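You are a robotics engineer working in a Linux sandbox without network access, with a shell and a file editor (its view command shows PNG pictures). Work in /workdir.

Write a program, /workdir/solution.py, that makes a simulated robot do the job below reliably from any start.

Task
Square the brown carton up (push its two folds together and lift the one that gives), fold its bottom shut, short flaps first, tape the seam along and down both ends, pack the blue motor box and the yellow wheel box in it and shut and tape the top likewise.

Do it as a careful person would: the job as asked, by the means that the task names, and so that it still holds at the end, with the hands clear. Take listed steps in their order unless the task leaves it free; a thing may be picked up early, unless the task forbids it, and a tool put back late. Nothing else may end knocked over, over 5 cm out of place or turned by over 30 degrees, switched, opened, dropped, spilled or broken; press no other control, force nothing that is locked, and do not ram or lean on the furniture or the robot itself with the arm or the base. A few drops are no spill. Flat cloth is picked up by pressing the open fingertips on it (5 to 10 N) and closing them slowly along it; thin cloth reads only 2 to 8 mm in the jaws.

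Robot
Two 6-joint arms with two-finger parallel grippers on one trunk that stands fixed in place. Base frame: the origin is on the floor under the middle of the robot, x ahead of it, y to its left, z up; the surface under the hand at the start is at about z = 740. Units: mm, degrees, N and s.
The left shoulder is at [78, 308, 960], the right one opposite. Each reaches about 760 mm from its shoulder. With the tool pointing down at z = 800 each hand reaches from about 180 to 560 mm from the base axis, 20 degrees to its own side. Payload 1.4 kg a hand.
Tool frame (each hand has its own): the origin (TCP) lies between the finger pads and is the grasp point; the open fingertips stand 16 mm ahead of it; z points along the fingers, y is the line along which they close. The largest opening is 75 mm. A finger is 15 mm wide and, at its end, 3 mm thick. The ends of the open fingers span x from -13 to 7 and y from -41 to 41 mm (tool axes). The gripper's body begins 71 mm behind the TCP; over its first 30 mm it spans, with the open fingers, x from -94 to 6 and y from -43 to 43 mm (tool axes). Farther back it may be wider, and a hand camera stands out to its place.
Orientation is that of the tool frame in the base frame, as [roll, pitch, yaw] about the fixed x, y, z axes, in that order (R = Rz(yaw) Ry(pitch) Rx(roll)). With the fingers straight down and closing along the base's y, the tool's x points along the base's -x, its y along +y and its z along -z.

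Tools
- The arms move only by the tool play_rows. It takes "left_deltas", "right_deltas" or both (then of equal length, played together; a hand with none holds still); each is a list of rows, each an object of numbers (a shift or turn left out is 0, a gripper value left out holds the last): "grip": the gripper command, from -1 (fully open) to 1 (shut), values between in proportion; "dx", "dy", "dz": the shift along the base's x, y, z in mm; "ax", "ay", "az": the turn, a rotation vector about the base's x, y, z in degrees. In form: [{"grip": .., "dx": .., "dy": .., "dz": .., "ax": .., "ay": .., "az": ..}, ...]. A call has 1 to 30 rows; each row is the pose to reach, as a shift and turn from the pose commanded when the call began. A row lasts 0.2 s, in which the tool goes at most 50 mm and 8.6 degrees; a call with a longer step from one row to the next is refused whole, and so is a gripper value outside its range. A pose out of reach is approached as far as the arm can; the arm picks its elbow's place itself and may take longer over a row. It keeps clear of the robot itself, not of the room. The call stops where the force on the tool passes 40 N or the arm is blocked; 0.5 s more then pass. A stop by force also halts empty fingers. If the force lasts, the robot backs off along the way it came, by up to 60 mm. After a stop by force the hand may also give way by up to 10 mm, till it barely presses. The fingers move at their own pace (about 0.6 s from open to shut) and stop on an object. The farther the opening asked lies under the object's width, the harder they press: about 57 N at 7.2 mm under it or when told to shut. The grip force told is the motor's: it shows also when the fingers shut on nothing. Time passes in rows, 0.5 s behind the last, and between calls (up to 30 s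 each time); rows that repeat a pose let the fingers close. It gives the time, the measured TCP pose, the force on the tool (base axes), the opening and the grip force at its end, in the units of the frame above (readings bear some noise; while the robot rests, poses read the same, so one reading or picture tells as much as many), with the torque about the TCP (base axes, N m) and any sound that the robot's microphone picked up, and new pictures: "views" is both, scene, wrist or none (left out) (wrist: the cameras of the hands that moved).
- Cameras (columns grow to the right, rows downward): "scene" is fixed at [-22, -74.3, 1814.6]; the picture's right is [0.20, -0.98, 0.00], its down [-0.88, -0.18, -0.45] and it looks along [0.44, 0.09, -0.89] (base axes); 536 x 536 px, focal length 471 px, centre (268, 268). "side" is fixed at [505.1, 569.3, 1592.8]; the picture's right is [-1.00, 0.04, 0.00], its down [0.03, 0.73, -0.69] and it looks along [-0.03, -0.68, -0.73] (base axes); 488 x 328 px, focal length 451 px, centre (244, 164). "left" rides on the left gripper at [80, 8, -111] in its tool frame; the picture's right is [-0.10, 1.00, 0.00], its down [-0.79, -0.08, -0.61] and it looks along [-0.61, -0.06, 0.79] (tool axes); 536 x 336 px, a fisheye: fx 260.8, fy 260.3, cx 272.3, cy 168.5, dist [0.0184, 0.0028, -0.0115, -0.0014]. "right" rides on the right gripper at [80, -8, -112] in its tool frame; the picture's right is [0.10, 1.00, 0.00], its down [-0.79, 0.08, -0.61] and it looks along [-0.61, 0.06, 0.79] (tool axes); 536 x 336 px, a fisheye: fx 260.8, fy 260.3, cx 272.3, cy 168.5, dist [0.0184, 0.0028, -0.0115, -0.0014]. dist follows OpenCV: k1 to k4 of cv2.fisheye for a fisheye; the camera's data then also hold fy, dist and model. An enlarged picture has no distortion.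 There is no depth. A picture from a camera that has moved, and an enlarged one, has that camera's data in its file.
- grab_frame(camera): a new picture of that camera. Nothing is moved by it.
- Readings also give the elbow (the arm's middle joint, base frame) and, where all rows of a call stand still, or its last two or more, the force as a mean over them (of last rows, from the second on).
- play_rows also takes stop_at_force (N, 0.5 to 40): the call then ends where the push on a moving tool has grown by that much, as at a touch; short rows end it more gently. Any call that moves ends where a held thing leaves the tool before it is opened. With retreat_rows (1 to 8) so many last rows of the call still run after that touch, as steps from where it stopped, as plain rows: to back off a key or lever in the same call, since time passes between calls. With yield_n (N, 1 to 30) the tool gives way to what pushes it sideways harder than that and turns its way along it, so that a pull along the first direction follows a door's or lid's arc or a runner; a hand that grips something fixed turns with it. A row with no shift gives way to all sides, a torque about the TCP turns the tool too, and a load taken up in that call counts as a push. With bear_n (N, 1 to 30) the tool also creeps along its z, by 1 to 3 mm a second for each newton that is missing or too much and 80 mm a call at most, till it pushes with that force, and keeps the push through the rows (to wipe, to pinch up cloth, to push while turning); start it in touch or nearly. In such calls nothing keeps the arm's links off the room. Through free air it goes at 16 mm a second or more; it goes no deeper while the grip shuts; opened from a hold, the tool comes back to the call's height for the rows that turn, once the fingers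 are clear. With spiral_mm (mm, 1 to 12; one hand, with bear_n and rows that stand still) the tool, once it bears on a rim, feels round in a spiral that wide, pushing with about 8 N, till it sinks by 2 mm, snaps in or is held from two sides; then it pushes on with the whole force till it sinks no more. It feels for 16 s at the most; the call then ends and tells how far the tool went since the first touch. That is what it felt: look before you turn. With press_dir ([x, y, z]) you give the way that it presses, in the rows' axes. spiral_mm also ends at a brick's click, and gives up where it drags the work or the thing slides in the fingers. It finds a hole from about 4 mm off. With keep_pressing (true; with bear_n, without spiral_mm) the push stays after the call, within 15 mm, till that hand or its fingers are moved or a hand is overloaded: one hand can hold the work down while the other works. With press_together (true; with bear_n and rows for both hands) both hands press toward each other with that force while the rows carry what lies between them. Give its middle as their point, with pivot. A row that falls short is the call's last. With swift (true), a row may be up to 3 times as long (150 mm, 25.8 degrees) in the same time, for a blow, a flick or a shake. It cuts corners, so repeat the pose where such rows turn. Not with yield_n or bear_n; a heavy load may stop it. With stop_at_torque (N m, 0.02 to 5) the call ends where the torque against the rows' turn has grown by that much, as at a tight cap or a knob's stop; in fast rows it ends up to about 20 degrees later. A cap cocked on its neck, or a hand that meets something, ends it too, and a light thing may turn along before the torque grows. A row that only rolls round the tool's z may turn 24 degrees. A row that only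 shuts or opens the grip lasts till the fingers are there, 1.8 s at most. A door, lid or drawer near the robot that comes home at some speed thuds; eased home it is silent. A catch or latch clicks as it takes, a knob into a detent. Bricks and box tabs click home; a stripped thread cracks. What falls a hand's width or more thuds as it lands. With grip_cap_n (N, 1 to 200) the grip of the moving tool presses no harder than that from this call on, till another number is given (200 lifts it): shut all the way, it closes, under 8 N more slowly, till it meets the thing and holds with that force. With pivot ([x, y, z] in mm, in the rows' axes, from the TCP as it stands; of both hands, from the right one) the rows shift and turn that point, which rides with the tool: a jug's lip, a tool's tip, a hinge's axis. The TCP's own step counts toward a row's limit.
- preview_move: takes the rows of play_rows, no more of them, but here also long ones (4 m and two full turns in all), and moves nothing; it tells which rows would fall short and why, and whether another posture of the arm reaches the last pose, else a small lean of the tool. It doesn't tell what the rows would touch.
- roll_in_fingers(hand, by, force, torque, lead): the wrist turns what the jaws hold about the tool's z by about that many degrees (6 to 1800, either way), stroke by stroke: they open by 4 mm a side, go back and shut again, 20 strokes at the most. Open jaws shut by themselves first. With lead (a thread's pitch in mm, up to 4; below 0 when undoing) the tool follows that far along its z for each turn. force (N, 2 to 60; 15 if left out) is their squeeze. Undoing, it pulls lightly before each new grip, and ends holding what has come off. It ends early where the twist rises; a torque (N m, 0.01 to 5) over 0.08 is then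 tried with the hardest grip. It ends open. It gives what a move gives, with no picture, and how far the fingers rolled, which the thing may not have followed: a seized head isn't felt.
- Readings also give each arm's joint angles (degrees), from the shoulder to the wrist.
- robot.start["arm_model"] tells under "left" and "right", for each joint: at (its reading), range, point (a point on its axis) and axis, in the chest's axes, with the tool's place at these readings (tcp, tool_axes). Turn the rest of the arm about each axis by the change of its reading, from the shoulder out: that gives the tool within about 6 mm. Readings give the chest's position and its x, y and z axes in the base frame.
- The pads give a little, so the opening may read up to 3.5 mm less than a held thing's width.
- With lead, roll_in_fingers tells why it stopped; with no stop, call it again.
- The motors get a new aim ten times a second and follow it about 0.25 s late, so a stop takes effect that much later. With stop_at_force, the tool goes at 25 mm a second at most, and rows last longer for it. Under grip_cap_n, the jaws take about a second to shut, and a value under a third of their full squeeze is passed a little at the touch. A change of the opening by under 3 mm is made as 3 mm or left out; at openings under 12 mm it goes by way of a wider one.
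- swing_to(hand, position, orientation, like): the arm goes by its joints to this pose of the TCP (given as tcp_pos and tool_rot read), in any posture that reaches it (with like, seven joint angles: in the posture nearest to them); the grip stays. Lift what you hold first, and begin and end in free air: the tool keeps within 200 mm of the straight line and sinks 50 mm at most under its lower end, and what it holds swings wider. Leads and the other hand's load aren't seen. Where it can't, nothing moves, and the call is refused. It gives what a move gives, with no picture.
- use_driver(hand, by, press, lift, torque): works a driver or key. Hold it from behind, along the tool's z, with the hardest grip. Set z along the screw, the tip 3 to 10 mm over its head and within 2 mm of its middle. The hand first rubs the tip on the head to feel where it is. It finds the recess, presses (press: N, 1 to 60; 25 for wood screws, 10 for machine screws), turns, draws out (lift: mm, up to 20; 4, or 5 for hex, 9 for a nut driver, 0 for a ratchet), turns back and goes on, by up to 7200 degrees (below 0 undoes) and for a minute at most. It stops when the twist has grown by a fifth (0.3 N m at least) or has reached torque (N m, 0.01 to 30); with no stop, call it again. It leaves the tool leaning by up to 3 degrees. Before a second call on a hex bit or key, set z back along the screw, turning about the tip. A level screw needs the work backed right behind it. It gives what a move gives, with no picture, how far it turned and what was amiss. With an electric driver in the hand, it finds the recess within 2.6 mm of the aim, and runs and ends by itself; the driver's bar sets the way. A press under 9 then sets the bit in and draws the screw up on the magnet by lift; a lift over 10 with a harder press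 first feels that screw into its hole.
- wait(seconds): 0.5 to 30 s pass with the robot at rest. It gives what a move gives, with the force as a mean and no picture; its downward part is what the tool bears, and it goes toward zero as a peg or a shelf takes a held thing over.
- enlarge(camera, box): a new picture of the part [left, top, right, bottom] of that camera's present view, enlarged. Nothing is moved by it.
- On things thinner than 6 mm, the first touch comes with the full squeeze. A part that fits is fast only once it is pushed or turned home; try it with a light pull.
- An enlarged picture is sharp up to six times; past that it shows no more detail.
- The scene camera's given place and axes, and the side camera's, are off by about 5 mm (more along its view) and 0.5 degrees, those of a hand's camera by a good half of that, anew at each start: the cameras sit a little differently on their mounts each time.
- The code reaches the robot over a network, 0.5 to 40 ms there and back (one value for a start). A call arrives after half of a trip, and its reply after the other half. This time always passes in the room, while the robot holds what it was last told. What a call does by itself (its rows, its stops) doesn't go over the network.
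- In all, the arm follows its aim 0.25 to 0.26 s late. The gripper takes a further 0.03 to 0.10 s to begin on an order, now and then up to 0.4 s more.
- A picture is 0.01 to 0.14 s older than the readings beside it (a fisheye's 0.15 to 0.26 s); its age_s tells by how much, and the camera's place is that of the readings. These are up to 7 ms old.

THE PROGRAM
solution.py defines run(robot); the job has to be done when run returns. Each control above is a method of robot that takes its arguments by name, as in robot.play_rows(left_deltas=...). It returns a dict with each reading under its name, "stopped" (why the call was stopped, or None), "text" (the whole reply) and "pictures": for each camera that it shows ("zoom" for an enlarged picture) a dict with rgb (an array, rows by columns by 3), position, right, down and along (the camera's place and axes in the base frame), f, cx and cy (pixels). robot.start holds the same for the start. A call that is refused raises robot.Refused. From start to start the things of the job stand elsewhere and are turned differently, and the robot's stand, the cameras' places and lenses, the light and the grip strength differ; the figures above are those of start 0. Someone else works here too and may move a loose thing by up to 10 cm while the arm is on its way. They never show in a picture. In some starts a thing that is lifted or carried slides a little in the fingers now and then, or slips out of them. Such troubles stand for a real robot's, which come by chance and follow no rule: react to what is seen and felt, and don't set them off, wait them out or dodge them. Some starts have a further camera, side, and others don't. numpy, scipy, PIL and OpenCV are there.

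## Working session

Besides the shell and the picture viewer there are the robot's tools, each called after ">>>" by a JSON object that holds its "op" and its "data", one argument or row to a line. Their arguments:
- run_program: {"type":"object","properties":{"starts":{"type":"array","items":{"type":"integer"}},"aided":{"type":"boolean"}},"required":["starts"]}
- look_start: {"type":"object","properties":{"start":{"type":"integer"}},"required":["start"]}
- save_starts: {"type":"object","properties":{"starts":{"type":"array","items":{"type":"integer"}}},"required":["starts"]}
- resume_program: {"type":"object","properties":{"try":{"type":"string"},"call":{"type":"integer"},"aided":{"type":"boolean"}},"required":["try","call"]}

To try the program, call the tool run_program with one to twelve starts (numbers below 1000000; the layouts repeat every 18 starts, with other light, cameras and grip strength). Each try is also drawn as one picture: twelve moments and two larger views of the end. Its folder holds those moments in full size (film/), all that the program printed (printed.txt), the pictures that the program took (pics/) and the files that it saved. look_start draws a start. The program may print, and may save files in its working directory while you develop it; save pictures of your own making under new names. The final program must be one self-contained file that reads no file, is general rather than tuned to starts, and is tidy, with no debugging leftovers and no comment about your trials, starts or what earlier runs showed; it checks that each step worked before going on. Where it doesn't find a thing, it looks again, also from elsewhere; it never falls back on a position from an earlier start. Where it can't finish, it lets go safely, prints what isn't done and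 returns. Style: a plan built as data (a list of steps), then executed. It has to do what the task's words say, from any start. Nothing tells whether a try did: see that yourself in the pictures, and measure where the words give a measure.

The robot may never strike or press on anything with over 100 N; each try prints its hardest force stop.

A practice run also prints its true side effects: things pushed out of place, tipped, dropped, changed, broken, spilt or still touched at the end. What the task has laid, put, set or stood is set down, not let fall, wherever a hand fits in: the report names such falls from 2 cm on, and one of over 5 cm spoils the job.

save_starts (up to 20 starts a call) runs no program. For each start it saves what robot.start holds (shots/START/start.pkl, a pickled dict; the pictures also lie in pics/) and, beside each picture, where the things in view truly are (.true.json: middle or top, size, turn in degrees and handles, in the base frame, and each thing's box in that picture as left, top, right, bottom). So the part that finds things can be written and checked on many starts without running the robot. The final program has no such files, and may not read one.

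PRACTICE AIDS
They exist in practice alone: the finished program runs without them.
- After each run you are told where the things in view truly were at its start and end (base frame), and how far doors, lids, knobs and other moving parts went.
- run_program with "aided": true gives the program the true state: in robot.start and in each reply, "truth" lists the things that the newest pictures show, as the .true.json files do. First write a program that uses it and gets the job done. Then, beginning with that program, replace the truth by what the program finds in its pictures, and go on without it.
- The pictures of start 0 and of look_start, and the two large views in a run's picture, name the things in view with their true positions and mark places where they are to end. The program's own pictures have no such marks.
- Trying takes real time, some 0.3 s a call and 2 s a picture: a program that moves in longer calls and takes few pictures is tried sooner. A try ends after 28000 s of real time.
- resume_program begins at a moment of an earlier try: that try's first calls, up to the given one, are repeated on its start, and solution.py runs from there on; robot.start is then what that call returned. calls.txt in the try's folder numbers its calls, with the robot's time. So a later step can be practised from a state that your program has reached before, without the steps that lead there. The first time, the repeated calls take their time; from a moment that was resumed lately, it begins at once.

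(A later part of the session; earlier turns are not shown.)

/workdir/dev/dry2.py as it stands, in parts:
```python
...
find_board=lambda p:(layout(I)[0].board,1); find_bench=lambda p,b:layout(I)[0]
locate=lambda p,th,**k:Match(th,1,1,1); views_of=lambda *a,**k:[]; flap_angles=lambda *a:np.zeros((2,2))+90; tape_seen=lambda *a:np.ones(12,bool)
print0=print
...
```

```bash
cd /workdir; F='^  File\|^    [a-z]\|^ *$\|line [0-9]'; cat runs/078_start69/log.txt | grep -v "$F" | sed 's/  */ /g; s/\. / /g; s/\.\]/]/g' | cut -c1-210; cat /tmp/dry_all.txt
```

```text
[370] 10 turn the carton over t=778
 couple_strokes
 margins {'l': (14, 4), 'r': (10, 14)}
 [377] still [470 -52] 143 ['bottom', 90, 90, 0] seen 0.97 share 0.93 ERR [ 8 -1] 0.6 <<<
 [387] carton [467 -50] 139 ['bottom', 90, 90, 0] seen 0.99 share 0.92 ERR [5 1] -2.7 w 91/91 B 90/92/90/90 T 1/-/0/1 t90
 margins {'l': (14, 4), 'r': (10, 14)}
 [397] carton [486 -51] 82 ['bottom', 90, 90, 0] seen 0.99 share 0.92 ERR [1 4] 0.7 w 91/91 B 90/92/90/90 T 1/0/0/- t90
 margins {'l': (7, 52), 'r': (7, 44)}
 [408] pinched |l p[491 89 840] e[ 2 7 -5] F[ 4 7 -0] w0 |r p[ 452 -185 840] e[-1 -4 -4] F[ 2 -7 -2] w0 
 [410] hanging |l p[485 69 929] e[ 4 5 -1] F[-0 6 -1] w0 |r p[ 443 -206 929] e[ 0 -3 -2] F[-4 -5 -1] w0 
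 x1 [445 -70] 76 w 91/91 B 90/90/90/90 T 1/0/0/1 t81
 [420] carton [455 -68] 76 ['top', 0, 0, 0] seen 0.98 share 0.93 ERR [3 2] -0.7 w 91/91 B 90/-/-/- T 0/0/-/1 t90
 margins {'r': (13, 1)}
 sunk 36
[435] 11 pack the blue motor box t=904
 flap_strokes
 [458] carton [450 -68] 83 ['top', 0, 0, 0] seen 0.98 share 0.93 ERR [2 2] -0.6 w 91/91 B 90/-/-/- T 0/0/-/1 t90
 [462] blue motor box [ 300 -703] 139 seen 0.91 share 0.95 ERR [ 3 -1] -0.1
 [466] lifted |r p[ 300 -702 851] e[ 0 1 -2] F[ 4 -5 -2] w52 
 pack blue motor box ('right', 0, -8, 0, 0, 0)
 [468] down |r p[462 -55 784] e[-1 1 1] F[1 1 2] w52 
 [475] in blue motor box [507 -67] 83 seen 0.47 share 0.90 ERR [ 9 -3] 0.5 <<<
 [480] carton [451 -66] 83 ['top', 0, 0, 0] seen 0.98 share 0.91 ERR [3 4] -0.3 w 91/91 B 89/-/-/- T 0/0/-/1 t90
[480] 12 pack the yellow wheel box t=991
 [484] yellow wheel box [ 173 -702] 106 seen 0.95 share 0.95 ERR [ 2 -2] 0.3
 [487] lifted |r p[ 172 -701 844] e[-1 1 -1] F[ 0 0 -2] w49 
 pack yellow wheel box ('right', 0, -8, 0, 0, 0)
 [489] down |r p[437 -49 775] e[-1 1 -1] F[-1 -2 0] w49 
 [493] in yellow wheel box [440 -38] 82 seen 0.51 share 0.94 ERR [ 6 17] -0.2 <<<
 [498] carton [449 -67] 83 ['top', 0, 0, 0] seen 0.98 share 0.90 ERR [1 3] -0.5 w 91/91 B 89/-/-/- T 0/0/-/1 t90
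[498] 13 fold the short top flaps t=1030
 flap_strokes
 [520] carton [465 -56] 84 ['top', 0, 0, 0] seen 0.98 share 0.90 ERR [1 1] -0.4 w 91/91 B 89/-/-/- T 0/0/-/1 t90
 margins {'l': (12, 3), 'r': (2, 27)}
 [534] short |l p[452 2 838] e[ 0 -11 5] F[-8 4 2] w41 |r p[ 437 -131 812] e[ 4 14 1] F[1 4 0] w39 
 [542] carton [464 -55] 85 ['top', 80, 0, 0] seen 0.98 share 0.89 ERR [1 2] 1.3 w 91/91 B 89/-/-/- T 63/93/-/1 t90
 short [[60, 95], [55, 95]]
[542] 14 fold the long top flaps t=1109
 wing_strokes
 margins {'l': (12, 6)}
 [562] carton [469 -46] 138 ['top', 80, 0, 0] seen 0.98 share 0.91 ERR [2 4] -0.1 w 91/- B 89/-/-/- T 63/-/0/-1 t90
 margins {'l': (58, 1), 'r': (12, 4)}
 [576] right long |l p[432 72 849] e[11 -5 10] F[-3 4 8] w50 |r p[382 -20 853] e[36 31 34] F[ 1 -0 15] w0 
 x2 [466 -54] 137 w 91/91 B -/89/90/90 T 93/93/5/90 t90
 margins {'l': (11, 7)}
 [582] long |l p[443 21 856] e[ 1 -11 10] F[-3 -1 4] w0 |r p[383 -19 853] e[37 31 34] F[-0 1 14] w0 
 x3 [466 -54] 137 w 91/91 B -/89/90/90 T 90/93/86/90 t90
 [591] carton [471 -46] 138 ['top', 90, 53, 0] seen 0.97 share 0.93 ERR [3 3] -0.3 w 91/- B -/-/-/- T 88/-/50/53 t90
 long [[60, 60], [65, 95]]
[591] 15 tape the top t=1214
 margins {'r': (38, 1)}
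 [595] tape gun [ 145 -565] 3 seen 0.59 share 0.95 ERR [3 1] 1.0
 margins {'r': (38, 1)}
 [599] gun |r p[ 108 -587 835] e[-6 -2 -6] F[ 0 -1 -6] w22 
 beside margin 23
 margins {'l': (54, 1)}
 [604] steady |l p[434 -16 849] e[ 35 -33 47] F[-1 0 16] w75 |r p[ 108 -587 836] e[-6 -2 -6] F[-0 -0 -4] w22 
 x4 [468 -54] 137 w 91/91 B -/89/90/90 T 90/93/90/90 t90
 margins {'r': (21, 13)}
 [608] far wall |l p[434 -16 849] e[ 35 -34 47] F[-0 1 16] w75 |r p[ 600 -158 978] e[ 20 -19 -2] F[ 1 -6 -3] w22 {'rip': 1}
 x5 [468 -54] 137 w 91/91 B -/89/90/90 T 90/93/90/90 t90
 [612] lid |l p[434 -16 848] e[ 35 -33 47] F[-1 0 16] w75 |r p[ 474 -46 1034] e[ 6 1 11] F[3 0 3] w22 {'rip': 5}
 x6 [468 -54] 137 w 91/91 B -/89/90/90 T 90/93/90/90 t90
 [616] beside |l p[499 27 843] e[ 16 -17 39] F[-1 1 17] w0 |r p[ 473 -46 1034] e[ 6 1 11] F[ 2 -0 2] w22 {'rip': 5}
 x7 [468 -54] 137 w 91/91 B -/89/90/90 T 90/93/90/90 t90
 [620] near wall |l p[499 27 844] e[ 16 -17 39] F[-1 1 17] w0 |r p[275 134 922] e[-9 12 -7] F[-2 1 -2] w22 {'rip': 13}
 x8 [468 -54] 137 w 91/91 B -/89/90/90 T 90/93/90/90 t90
 [623] cut 0 |l p[499 27 844] e[ 16 -17 39] F[-2 1 16] w0 |r p[284 128 965] e[ -3 -2 -13] F[-0 -1 -4] w22 {'snap': 1}
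 x9 [468 -54] 137 w 91/91 B -/89/90/90 T 90/93/90/90 t90
 [635] tape gun [ 142 -567] 3 seen 0.61 share 0.96 ERR [3 1] 0.4
 [640] carton [471 -45] 138 ['top', 90, 90, 0] seen 0.98 share 0.94 ERR [3 4] -0.3 w 91/- B -/-/-/- T 90/-/90/90 t90
 long [[90, 95], [85, 95]]
 tape at 646
 tape [67 66 65 65 63 57 49 49 60 60 32 31]
[646] 16 put the tape gun back t=1342
 [650] tape gun [ 139 -568] 4 seen 0.93 share 0.93 ERR [ 1 -0] 0.7
 [662] boss |r p[ 174 -557 809] e[-1 1 3] F[0 1 9] w27 
 [667] tape gun [ 181 -464] -34 seen 0.15 share 0.92 ERR [2 1] 0.4
 [671] seek tape gun [ 205 -514] 56 seen 0.40 share 0.86 ERR [ 25 -49] 90.7 <<<
VISIONFAIL 671 spot tape gun
 [674] tape gun [ 182 -493] 8 seen 0.11 share 0.90 ERR [ 2 -28] 43.3 <<<
 [678] seek tape gun [ 182 -464] 322 seen 0.21 share 0.91 ERR [3 2] -2.7
 [681] tape gun [ 181 -466] -34 seen 0.15 share 0.92 ERR [ 1 -0] 0.5
 [693] boss |r p[ 215 -479 809] e[-1 2 2] F[-0 -1 10] w27 
 [698] tape gun [ 186 -462] -34 seen 0.12 share 0.92 ERR [ 2 -0] 0.7
 [702] seek tape gun [ 189 -457] 316 seen 0.06 share 0.86 ERR [4 5] -9.2 <<<
 [706] seek tape gun [ 186 -459] 324 seen 0.67 share 0.90 ERR [2 2] -1.3
[706] end t=1420

start 0; 2 packer [280, 46]; 2 W [468. -52.] 139 -38 O [423. -67.] 78 right [452. -68.]; 3 hop yellow ('right', 0, -54, 0, 0, 0) [ 425. -550.] 126; 3 hop blue ('left', 180, -59, 0, 0, 0) [ 478. -134.] 362; 3 hop blue ('right', 180, -9, 0, 0, 0) [ 250. -700.] -65; 7 margins {'l': (1, 38), 'r': (2, 26)}; 8 couple_strokes; 9 beside margin 12; 10 couple_strokes; 11 pack blue ('right', 180, -8, 0, 0, 0); TROUBLE 11 pack the blue the blue motor box is not to be seen in the carton ;dry 87 s, robot 563 s;
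start 1; 2 packer [439, 40]; 2 W [ 492. -112.] 140 -38 O [ 462. -127.] 72 right [ 484. -128.]; 3 hop blue ('right', 180, -45, 0, 0, 0) [ 50. -600.] 228; 3 hop yellow ('right', 180, -59, 24, 0, 14) [ 225. -775.] 9; 7 margins {'l': (0, 89), 'r': (2, 27)}; 8 couple_strokes; 9 beside margin 26; 10 couple_strokes; 11 pack blue ('right', 180, -8, 0, 0, 0); TROUBLE 11 pack the blue the blue motor box is not to be seen in the carton ;dry 75 s, robot 546 s;
start 2; 2 packer [236, 39]; 2 W [468. -64.] 138 -38 O [408. -34.] 77 right [460. -72.]; 3 hop yellow ('right', 180, -18, 0, 0, 0) [ 300. -650.] -56; 3 hop blue ('right', 180, -54, 0, 0, 0) [ 50. -700.] -71; 7 margins {'l': (1, 38), 'r': (2, 26)}; 8 couple_strokes; 9 beside margin 12; 10 couple_strokes; 10 margins {'l': (9, 39), 'r': (-1, 116)}; 11 pack blue ('right', 180, -8, 0, 0, 0); TROUBLE 11 pack the blue the blue motor box is not to be seen in the carton ;dry 113 s, robot 544 s;
start 3; 2 packer [21, 53]; 2 W [ 396. -100.] 134 -60 O [351. 95.] 101 left [372. -36.]; 7 margins {'l': (2, 31), 'r': (2, 27)}; 8 couple_strokes; 9 beside margin 24; 10 couple_strokes; 11 pack blue ('left', 0, 0, -14, 0, 0); 11 margins {'l': (-2, 71)}; TROUBLE 11 pack the blue the blue motor box is not to be seen in the carton ;dry 94 s, robot 500 s;
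start 4; 2 packer [18, 40]; 2 W [ 348. -184.] 121 -60 O [333. 41.] 92 left [332. -72.]; 3 hop yellow ('left', 180, 0, 0, 0, 0) [300. 325.] 6; 6 margins {'l': (10, 38), 'r': (-1, 80)}; 7 margins {'l': (1, 42), 'r': (2, 27)}; 8 couple_strokes; 9 beside margin 20; 10 shove_strokes; 10 couple_strokes; 10 margins {'l': (10, 37), 'r': (2, 46)}; 11 pack blue ('left', 180, 0, -14, 0, 0); 11 margins {'l': (-1, 65)}; TROUBLE 11 pack the blue the blue motor box is not to be seen in the carton ;dry 96 s, robot 573 s;
start 5; 2 packer [286, 41]; 2 W [468. -52.] 139 -38 O [438. -52.] 75 right [452. -68.]; 3 fetch yellow right 75.0 [ 650. -157.] -137; 3 hop yellow ('right', 0, -45, 0, 0, 0) [ 150. -725.] 102; 3 hop blue ('left', 0, -54, 0, 0, 0) [ 460. -113.] 185; 3 hop blue ('right', 0, -18, 0, 0, 0) [ 300. -700.] 121; 7 margins {'l': (1, 38), 'r': (2, 26)}; 8 couple_strokes; 9 beside margin 12; 10 couple_strokes; 11 pack blue ('right', 0, -8, 0, 0, 0); TROUBLE 11 pack the blue the blue motor box is not to be seen in the carton ;dry 117 s, robot 576 s;
start 6; 2 packer [500, 38]; 2 W [ 504. -136.] 140 -38 O [ 474. -151.] 74 right [ 496. -160.]; 3 hop yellow ('right', 0, -36, 0, 0, 0) [ 150. -725.] 102; 3 hop blue ('right', 180, -45, 0, 0, 0) [ -25. -575.] -47; 7 margins {'l': (-1, 129), 'r': (2, 26)}; 8 couple_strokes; 9 beside margin 24; 10 couple_strokes; 11 pack blue ('right', 180, -8, 0, 0, 0); TROUBLE 11 pack the blue the blue motor box is not to be seen in the carton ;dry 79 s, robot 542 s;
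start 7; 2 packer [25, 75]; 2 W [468. -52.] 139 -38 O [408. 83.] 100 left [404. -4.]; 3 hop blue ('left', 0, -18, 0, 0, 0) [450. 475.] 204; 7 margins {'l': (1, 38), 'r': (2, 26)}; 8 couple_strokes; 9 beside margin 12; 10 couple_strokes; 11 pack blue ('left', 0, -8, -14, 0, 0); 11 margins {'l': (1, 141)}; TROUBLE 11 pack the blue the blue motor box is not to be seen in the carton ;dry 94 s, robot 498 s;
start 8; 2 packer [282, 34]; 2 W [468. -52.] 139 -38 O [438. -52.] 75 right [452. -68.]; 3 hop yellow ('right', 180, -18, 0, 0, 0) [ 50. -725.] -91; 3 hop blue ('right', 180, -54, 0, 0, 0) [ 300. -700.] 281; 7 margins {'l': (1, 38), 'r': (2, 26)}; 8 couple_strokes; 9 beside margin 12; 10 couple_strokes; 11 pack blue ('right', 180, -8, 0, 0, 0); TROUBLE 11 pack the blue the blue motor box is not to be seen in the carton ;dry 95 s, robot 542 s;
start 9; 2 packer [23, 65]; 2 W [456. -28.] 144 -38 O [396. 107.] 102 left [416. 12.]; 7 margins {'l': (2, 31), 'r': (2, 26)}; 8 couple_strokes; 9 beside margin 24; 10 couple_strokes; 10 margins {'l': (0, 60), 'r': (6, 67)}; 11 pack blue ('left', 0, -8, -14, 0, 0); 11 margins {'l': (1, 141)}; TROUBLE 11 pack the blue the blue motor box is not to be seen in the carton ;dry 90 s, robot 479 s;
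start 10; 2 packer [208, 34]; 2 W [468. -40.] 144 -38 O [453. 110.] 94 right [444. -56.]; 3 hop yellow ('right', 0, 0, 0, 0, 0) [ 50. -725.] 89; 3 hop blue ('left', 180, -59, 0, 0, 0) [425. 50.] 44; 3 hop blue ('right', 180, -18, 0, 0, 0) [ 225. -625.] -63; 6 margins {'l': (-10, 186), 'r': (2, 43)}; TROUBLE 6 stand it with its bottom up the hands cannot reach there ;dry 89 s, robot 195 s;
start 11; 2 packer [204, 32]; 2 W [444. -16.] 145 -38 O [489. 149.] 97 right [428. -32.]; 3 hop yellow ('right', 180, -27, 0, 0, 0) [ 225. -600.] -61; 3 hop blue ('right', 0, -27, 0, 0, 0) [ 150. -725.] 102; 6 margins {'l': (-6, 263), 'r': (2, 31)}; TROUBLE 6 stand it with its bottom up the hands cannot reach there ;dry 84 s, robot 170 s;
start 12; 2 packer [211, 36]; 2 W [468. -40.] 144 -38 O [453. 110.] 94 right [444. -56.]; 3 hop yellow ('right', 0, 0, 0, 0, 14) [ 50. -725.] 89; 3 hop blue ('left', 180, -36, 0, 0, 0) [318. -43.] 225; 3 hop blue ('right', 0, -9, 0, 0, 0) [ 225. -625.] 97; 6 margins {'l': (-10, 186), 'r': (2, 43)}; TROUBLE 6 stand it with its bottom up the hands cannot reach there ;dry 99 s, robot 192 s;
start 13; 2 packer [25, 222]; 2 W [420. -28.] 142 -60 O [390. 77.] 95 left [396. -12.]; 3 hop yellow ('left', 180, -18, 0, 0, 0) [475. 375.] 10; 7 margins {'l': (2, 26), 'r': (2, 28)}; 8 couple_strokes; 9 beside margin 20; 10 couple_strokes; 11 pack blue ('left', 0, 0, -14, 0, 0); 11 margins {'l': (-3, 85)}; TROUBLE 11 pack the blue the blue motor box is not to be seen in the carton ;dry 98 s, robot 504 s;
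start 14; 2 packer [212, 32]; 2 W [468. -64.] 138 -38 O [423. 71.] 95 right [452. -64.]; 3 hop blue ('right', 180, -9, 0, 0, 0) [ -50. -700.] -105; 3 hop yellow ('left', 0, -27, 0, 0, 0) [375. 25.] 226; 3 hop yellow ('right', 0, -18, 0, 0, 0) [ 200. -675.] 110; 6 margins {'l': (0, 126), 'r': (-1, 53)}; 7 margins {'l': (1, 40), 'r': (2, 26)}; 8 couple_strokes; 9 beside margin 13; 10 couple_strokes; 10 margins {'l': (3, 75), 'r': (0, 195)}; 11 pack blue ('right', 180, -8, 0, 0, 0); TROUBLE 11 pack the blue the blue motor box is not to be seen in the carton ;dry 149 s, robot 599 s;
start 15; 2 packer [281, 42]; 2 W [468. -52.] 139 -38 O [438. -37.] 77 right [452. -68.]; 3 hop yellow ('left', 0, -27, 0, 0, 0) [439. -63.] 192; 3 hop yellow ('right', 0, 0, 0, 0, 0) [ 200. -700.] 109; 3 hop blue ('right', 0, -63, 24, 0, 0) [ 300. -700.] 141; 6 margins {'l': (1, 41), 'r': (9, 29)}; 7 margins {'l': (1, 38), 'r': (2, 26)}; 8 couple_strokes; 9 beside margin 12; 10 couple_strokes; 11 pack blue ('right', 0, -8, 0, 0, 0); TROUBLE 11 pack the blue the blue motor box is not to be seen in the carton ;dry 97 s, robot 557 s;
start 16; 2 packer [393, 43]; 2 W [ 480. -100.] 140 -38 O [480. -55.] 79 right [ 472. -108.]; 3 hop blue ('right', 180, -59, 0, 0, 0) [ 275. -675.] -60; 3 fetch yellow left 75.0 [654. 98.] -59; 3 hop yellow ('left', 180, -54, 0, 0, 0) [441. -27.] 36; 3 hop yellow ('right', 180, -9, 0, 0, 0) [ 25. -575.] -97; 7 margins {'l': (0, 85), 'r': (2, 27)}; 8 couple_strokes; 9 beside margin 24; 10 couple_strokes; 11 pack blue ('right', 180, -8, 0, 0, 0); TROUBLE 11 pack the blue the blue motor box is not to be seen in the carton ;dry 91 s, robot 575 s;
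start 17; 2 packer [30, 49]; 2 W [432. -16.] 144 -60 O [357. 74.] 99 left [408. 0.]; 3 hop blue ('left', 0, 0, 0, 0, 0) [450. 375.] 191; 3 hop yellow ('left', 180, -27, 0, 14, 0) [425. 500.] 29; 7 margins {'l': (2, 26), 'r': (2, 27)}; 8 couple_strokes; 9 beside margin 21; 10 couple_strokes; 11 pack blue ('left', 0, -8, -14, 0, 0); 11 margins {'l': (1, 141)}; TROUBLE 11 pack the blue the blue motor box is not to be seen in the carton ;dry 90 s, robot 525 s;
```

View /workdir/runs/078_start69/film.png

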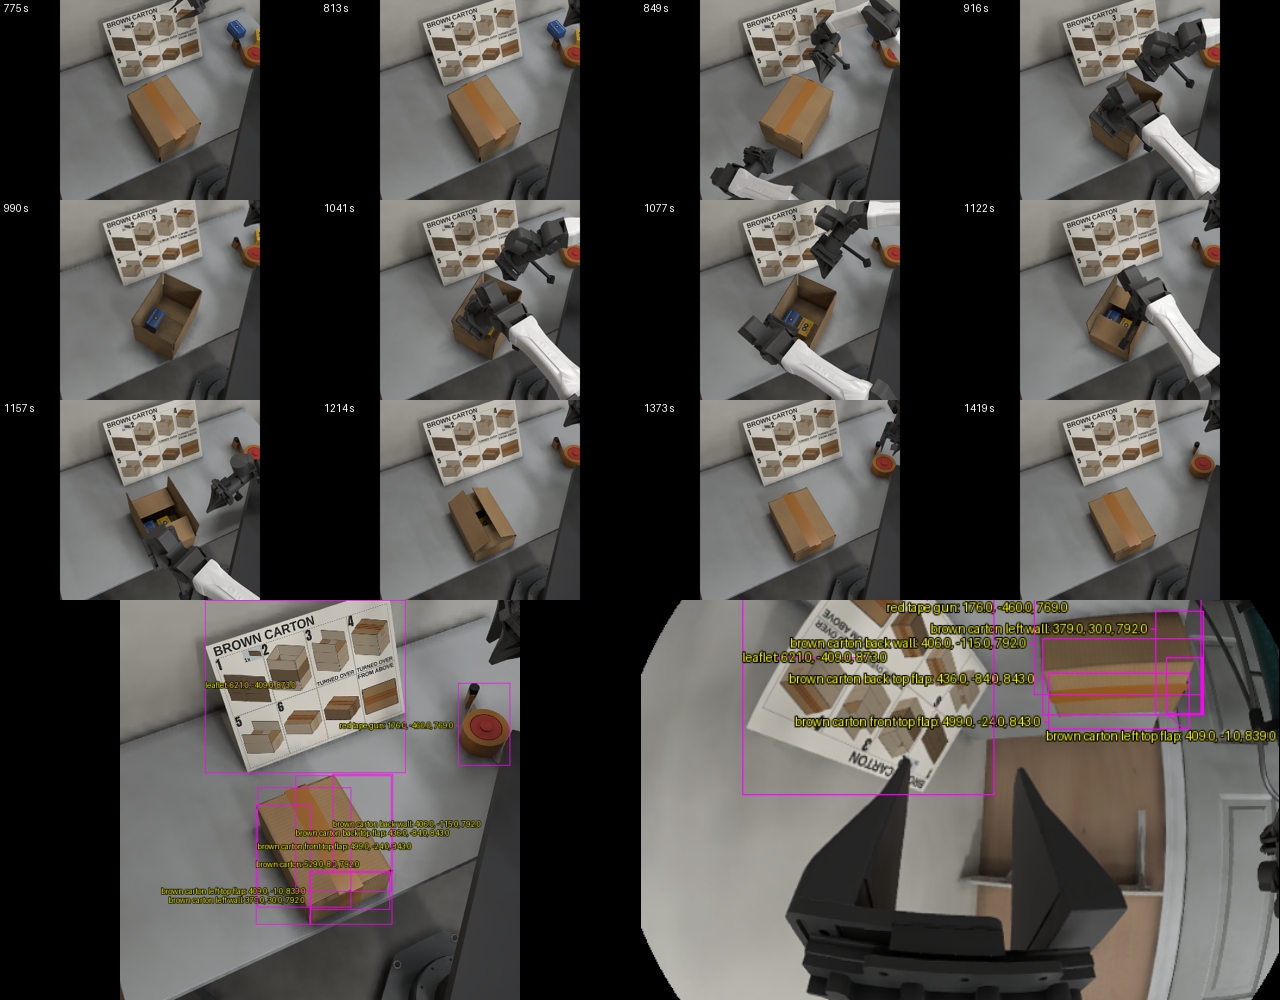

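```bash
cd /workdir; sed -i 's/Match(th,1,1,1)/Match(th,1000,1,1)/' dev/dry2.py; sed -n 70,120p dev/dv2.py; cat /tmp/t4.py; cat src/20_arm.py
```

```text
    if 'D' in x: return {k:_dec(v) for k,v in x['D']}
    return tuple(_dec(x['T']))
class Run:
    """offline access to a dev run: .pic(call), .state, .said"""
    def __init__(s,d,cal=True):
        s.d=d=glob.glob(f'/workdir/runs/{d}*')[0] if not d.startswith('/') else d
        s.shots={n:(name,_dec(a)) for n,name,a in map(json.loads,open(d+'/shots.jsonl'))}
        s.states=[(n,_dec(e)) for n,e in json.load(open(d+'/state.json'))] if os.path.exists(d+'/state.json') else []
        s.said=[(n,t,_dec(m),_dec(tr)) for n,t,m,tr in map(json.loads,open(d+'/said.jsonl'))] if os.path.exists(d+'/said.jsonl') else []
        s.eyes=Eyes(None); s.cal=s.states[-1][1] if cal and s.states else None; s.use()
        F=[f for f in sorted(glob.glob(d+'/pics/*.png'),key=lambda f:int(os.path.basename(f).split('_')[0])) if not os.path.basename(f).startswith('000') and 'zoom' not in f]
        s.files=dict(zip(s.shots,F))
    def use(s):
        if s.cal: OFFSETS.update(s.cal['OFFSETS']); s.eyes.__dict__.update(s.cal['eyes_'])
        else: OFFSETS.update({h:np.zeros(6) for h in SIDE})
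    def raw(s,n):
        name,arms=s.shots[n]; assert name in s.files[n],(name,s.files[n]); return name,loadpic(s.files[n]),arms
    def pic(s,n): s.use(); return s.eyes.develop(*s.raw(n))
    def before(s,n,k=3): return [s.pic(m) for m in [m for m in s.shots if m<=n][-k:]]
def masked(p,parts=()):
    im=p.camera['rgb'].copy(); im[p.layers[...,3]<0.5]//=2; im[...,2][p.layers[...,3]<0.5]+=60
    return outl(im,p.camera,parts)
def viewpic(v,parts):
    e=v.evidence; im=np.dstack([128+127*np.maximum(e,0)-100*np.maximum(-e,0)]+[128-100*np.abs(e)]*2).astype(np.uint8).copy()
    return outl(im,v.camera,parts)
exec(open('/workdir/dev/dv2.py').read())
ims=[]
for run,n in eval(sys.argv[1]):
    R=Run(run); k,t,m,tr=[s for s in R.said if s[0]>=n][0]; p=R.pic([j for j in R.shots if j<=k][-1])
    im=masked(p,m.thing.parts()); im=outl(im,p.camera,tr.parts(),(255,255,0)) if tr else im; cv2.putText(im,f'{run[-2:]} {k}',(10,15),0,0.5,(255,255,0),1); ims.append(im)
save(grid(ims,3))
# ---------------------------------------------------------------------------------------- arm model

SIDE = {'left': 1.0, 'right': -1.0}
OTHER = {'left': 'right', 'right': 'left'}
MOUNT = {hand: vec(60, 300 * side, 960) for hand, side in SIDE.items()}
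LOWEST, HIGHEST = vec(-148, -88, 22, -88, 2, -118), vec(173, 118, 175, 88, 178, 118)
OFFSETS = {}                                               # true joint angles less the read ones
SHOULDER, UPPER_ARM, FOREARM, CRANK, WRIST = 20.0, 264.0, 252.2, 13.76, 74.0
TOOL = vec(44.5, 0, 166.1)
STIFFNESS = vec(245, 240, 135, 17, 15, 10) * 1000 * D2R    # N mm for each degree
WIDEST = 75.0
TIP = vec(2, 0, 12)                                        # middle of the shut fingers' end
EYE = vec(80, 0, -111)                                     # the hand's camera
TRUNK = [block(vec(25, 0, 865), 0, 270, 840, 64), block(vec(-60, 0, 1350), 0, 90, 90, 1000)] \
    + [block(mount - UP * 20, 0, 110, 110, 130) for mount in MOUNT.values()]

# The hand as balls (x, y, z, radius) in the tool frame; a finger's y counts from its pad.
FINGER = np.array([(x, y, z, r) for xs, y, z, r in (
    ((2, -8), 3, -6, 5), ((2, -12, -26), 4, -22, 6), ((0, -21, -42), 9, -41, 10),
    ((-5, -30, -55, -78), 15, -61, 15)) for x in xs], float)
PALM = np.array([(x, y, -83, 14) for x in (-7, -32, -57, -81) for y in (-31, 0, 31)] + [
    (-44.5, 0, -112, 31), (-44.5, 0, -140, 32),
    (10, 0, -115, 13), (35, 0, -117, 13), (60, 0, -120, 13), (87, 0, -123, 19)], float)
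# The arm as balls: after which joint, how far towards the next one, radius.
LIMBS = ((1, 0.6, 45), (1, 1.0, 52), (2, 0.25, 42), (2, 0.5, 42), (2, 0.75, 42), (2, 1.0, 45),
         (3, 0.5, 42), (4, 0.0, 35), (4, 0.5, 34), (4, 1.0, 36))

Chain = namedtuple('Chain', 'tcp R origins axes')


def chain(hand, q):
    """Tool pose, joint origins and joint axes for joint angles."""
    side = SIDE[hand]
    q = np.moveaxis(np.asarray(q, float), -1, 0)
    out = heading(-side * q[0])
    across = np.cross(UP, out)
    pitch = q[1] + q[2] + q[3]
    shoulder = MOUNT[hand] + SHOULDER * out
    elbow = shoulder + UPPER_ARM * mix(UP, out, q[1])
    wrist = elbow + FOREARM * mix(UP, out, q[1] + q[2] - CRANK)
    hub = wrist + WRIST * mix(UP, out, pitch)
    under = mix(UP, out, pitch + 90)
    z = mix(mix(UP, out, pitch), across, side * (q[4] - 90))
    x = mix(under, np.cross(z, under), -side * q[5])
    R = np.stack([x, np.cross(z, x), z], -1)
    motor = hub - 72 * under
    return Chain(hub + R @ TOOL, R, np.stack([MOUNT[hand] + 0 * out, shoulder, elbow, wrist, motor, hub], -2),
                 np.stack([-side * UP + 0 * out, across, across, across, -side * under, -side * z], -2))


def joints(hand, tcp, R):
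    """Joint angles for a tool pose, and how much farther the arm could stretch."""
    side = SIDE[hand]
    hub = tcp - R @ TOOL - MOUNT[hand]
    out = unit(hub * FLAT)
    x, z = R[..., 0], R[..., 2]
    pitch = atan2(dot(z, out), z[..., 2]) % 360
    ahead = dot(hub, out) - SHOULDER - WRIST * sin(pitch)
    above = hub[..., 2] - WRIST * cos(pitch)
    span = np.hypot(ahead, above)
    bend = np.arccos(np.clip((span ** 2 - UPPER_ARM ** 2 - FOREARM ** 2) / (2 * UPPER_ARM * FOREARM), -1, 1)) / D2R
    lift = atan2(ahead, above) - atan2(FOREARM * sin(bend), UPPER_ARM + FOREARM * cos(bend))
    swing = np.arcsin(np.clip(dot(z, np.cross(UP, out)), -1, 1)) / D2R
    under = mix(UP, out, pitch + 90)
    roll = atan2(dot(np.cross(under, x), z), dot(under, x))
    q = np.stack([-side * bearing(hub), lift, bend + CRANK, pitch - lift - bend - CRANK,
                  90 + side * swing, -side * roll], -1)
    return q, UPPER_ARM + FOREARM - span


def give(links, at, force):
    """How far the soft joints must be told beyond their angles to push with a force at a point."""
    return dot(np.cross(links.axes, at[..., None, :] - links.origins), force[..., None, :]) / STIFFNESS


def slack(hand, q):
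    return np.minimum(q - OFFSETS[hand] - LOWEST, HIGHEST - q + OFFSETS[hand]).min(-1)


def huddle(links):
    """How far the hand keeps from its own upper arm."""
    shoulder, elbow = links.origins[..., 1:2, :], links.origins[..., 2:3, :]
    balls, upper = links.tcp[..., None, :] + PALM[:, :3] @ np.swapaxes(links.R, -1, -2) - shoulder, unit(elbow - shoulder)
    return (size(balls - np.clip(dot(balls, upper), 0, UPPER_ARM)[..., None] * upper) - PALM[:, 3]).min(-1) - 40


def hull(links, width, load=()):
    """Centres and radii of balls that cover the hand, what it holds and the arm."""
    fingers = [(FINGER + vec(0, width / 2, 0, 0)) * vec(1, sign, 1, 1) for sign in (1, -1)]
    balls = np.vstack(fingers + [PALM, np.reshape(load, (-1, 4))])
    centres = links.tcp[..., None, :] + balls[:, :3] @ np.swapaxes(links.R, -1, -2)
    o = links.origins
    limbs = np.stack([o[..., k, :] * (1 - u) + o[..., k + 1, :] * u for k, u, _ in LIMBS], -2)
    return np.concatenate([centres, limbs], -2), np.append(balls[:, 3], [r for _, _, r in LIMBS])


def arm_solids(hand, q, width=WIDEST, load=()):
    """An arm, with what it holds, as an obstacle for the other one."""
    links = chain(hand, q)
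    parts = [Solid(links.tcp + links.R @ vec(*centre), links.R, vec(*half)) for centre, half in (
        ((-10, 0, -8), (20, width / 2 + 10, 24)), ((-42, 0, -62), (52, max(45, width / 2 + 30), 32)),
        ((-44, 0, -135), (32, 32, 45)), ((50, 0, -120), (55, 20, 20)))]
    for k in (1, 2, 3, 4):
        a, b = links.origins[k:k + 2]
        parts.append(Solid((a + b) / 2, axes(b - a, links.axes[3]), vec(38, 38, size(b - a) / 2 + 32)))
    return parts + [Solid(links.origins[2], parts[5].axes, vec(50, 50, 50))] \
        + [Solid(links.tcp + links.R @ ball[:3], links.R, 0.8 * ball[[3, 3, 3]]) for ball in load]


def arm_parts(hand, q, width):
    """An arm as it hides things in a picture."""
    links = chain(hand, q)
    finger = (FINGER[:, None, :3] + (FINGER[:, None, 3:] + 1) * np.vstack([np.eye(3), -np.eye(3)])).reshape(-1, 3)
    finger = np.vstack([finger, [(x, y, 17) for x in (-5, 8) for y in (-1, 4)]]) + vec(0, width / 2, 0)
    rail = corners(block(vec(-44, 0, -84), 0, 108, 96, 32))
    return [links.tcp + part @ links.R.T for part in (finger, finger * vec(1, -1, 1), rail)] \
        + [corners(solid._replace(half=solid.half + 8)) for solid in arm_solids(hand, q, width)[2:]]


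def moved(hand, q, by):
    """Joint angles for the same tool pose, shifted."""
    links = chain(hand, q)
    return joints(hand, links.tcp + by, links.R)[0]
```

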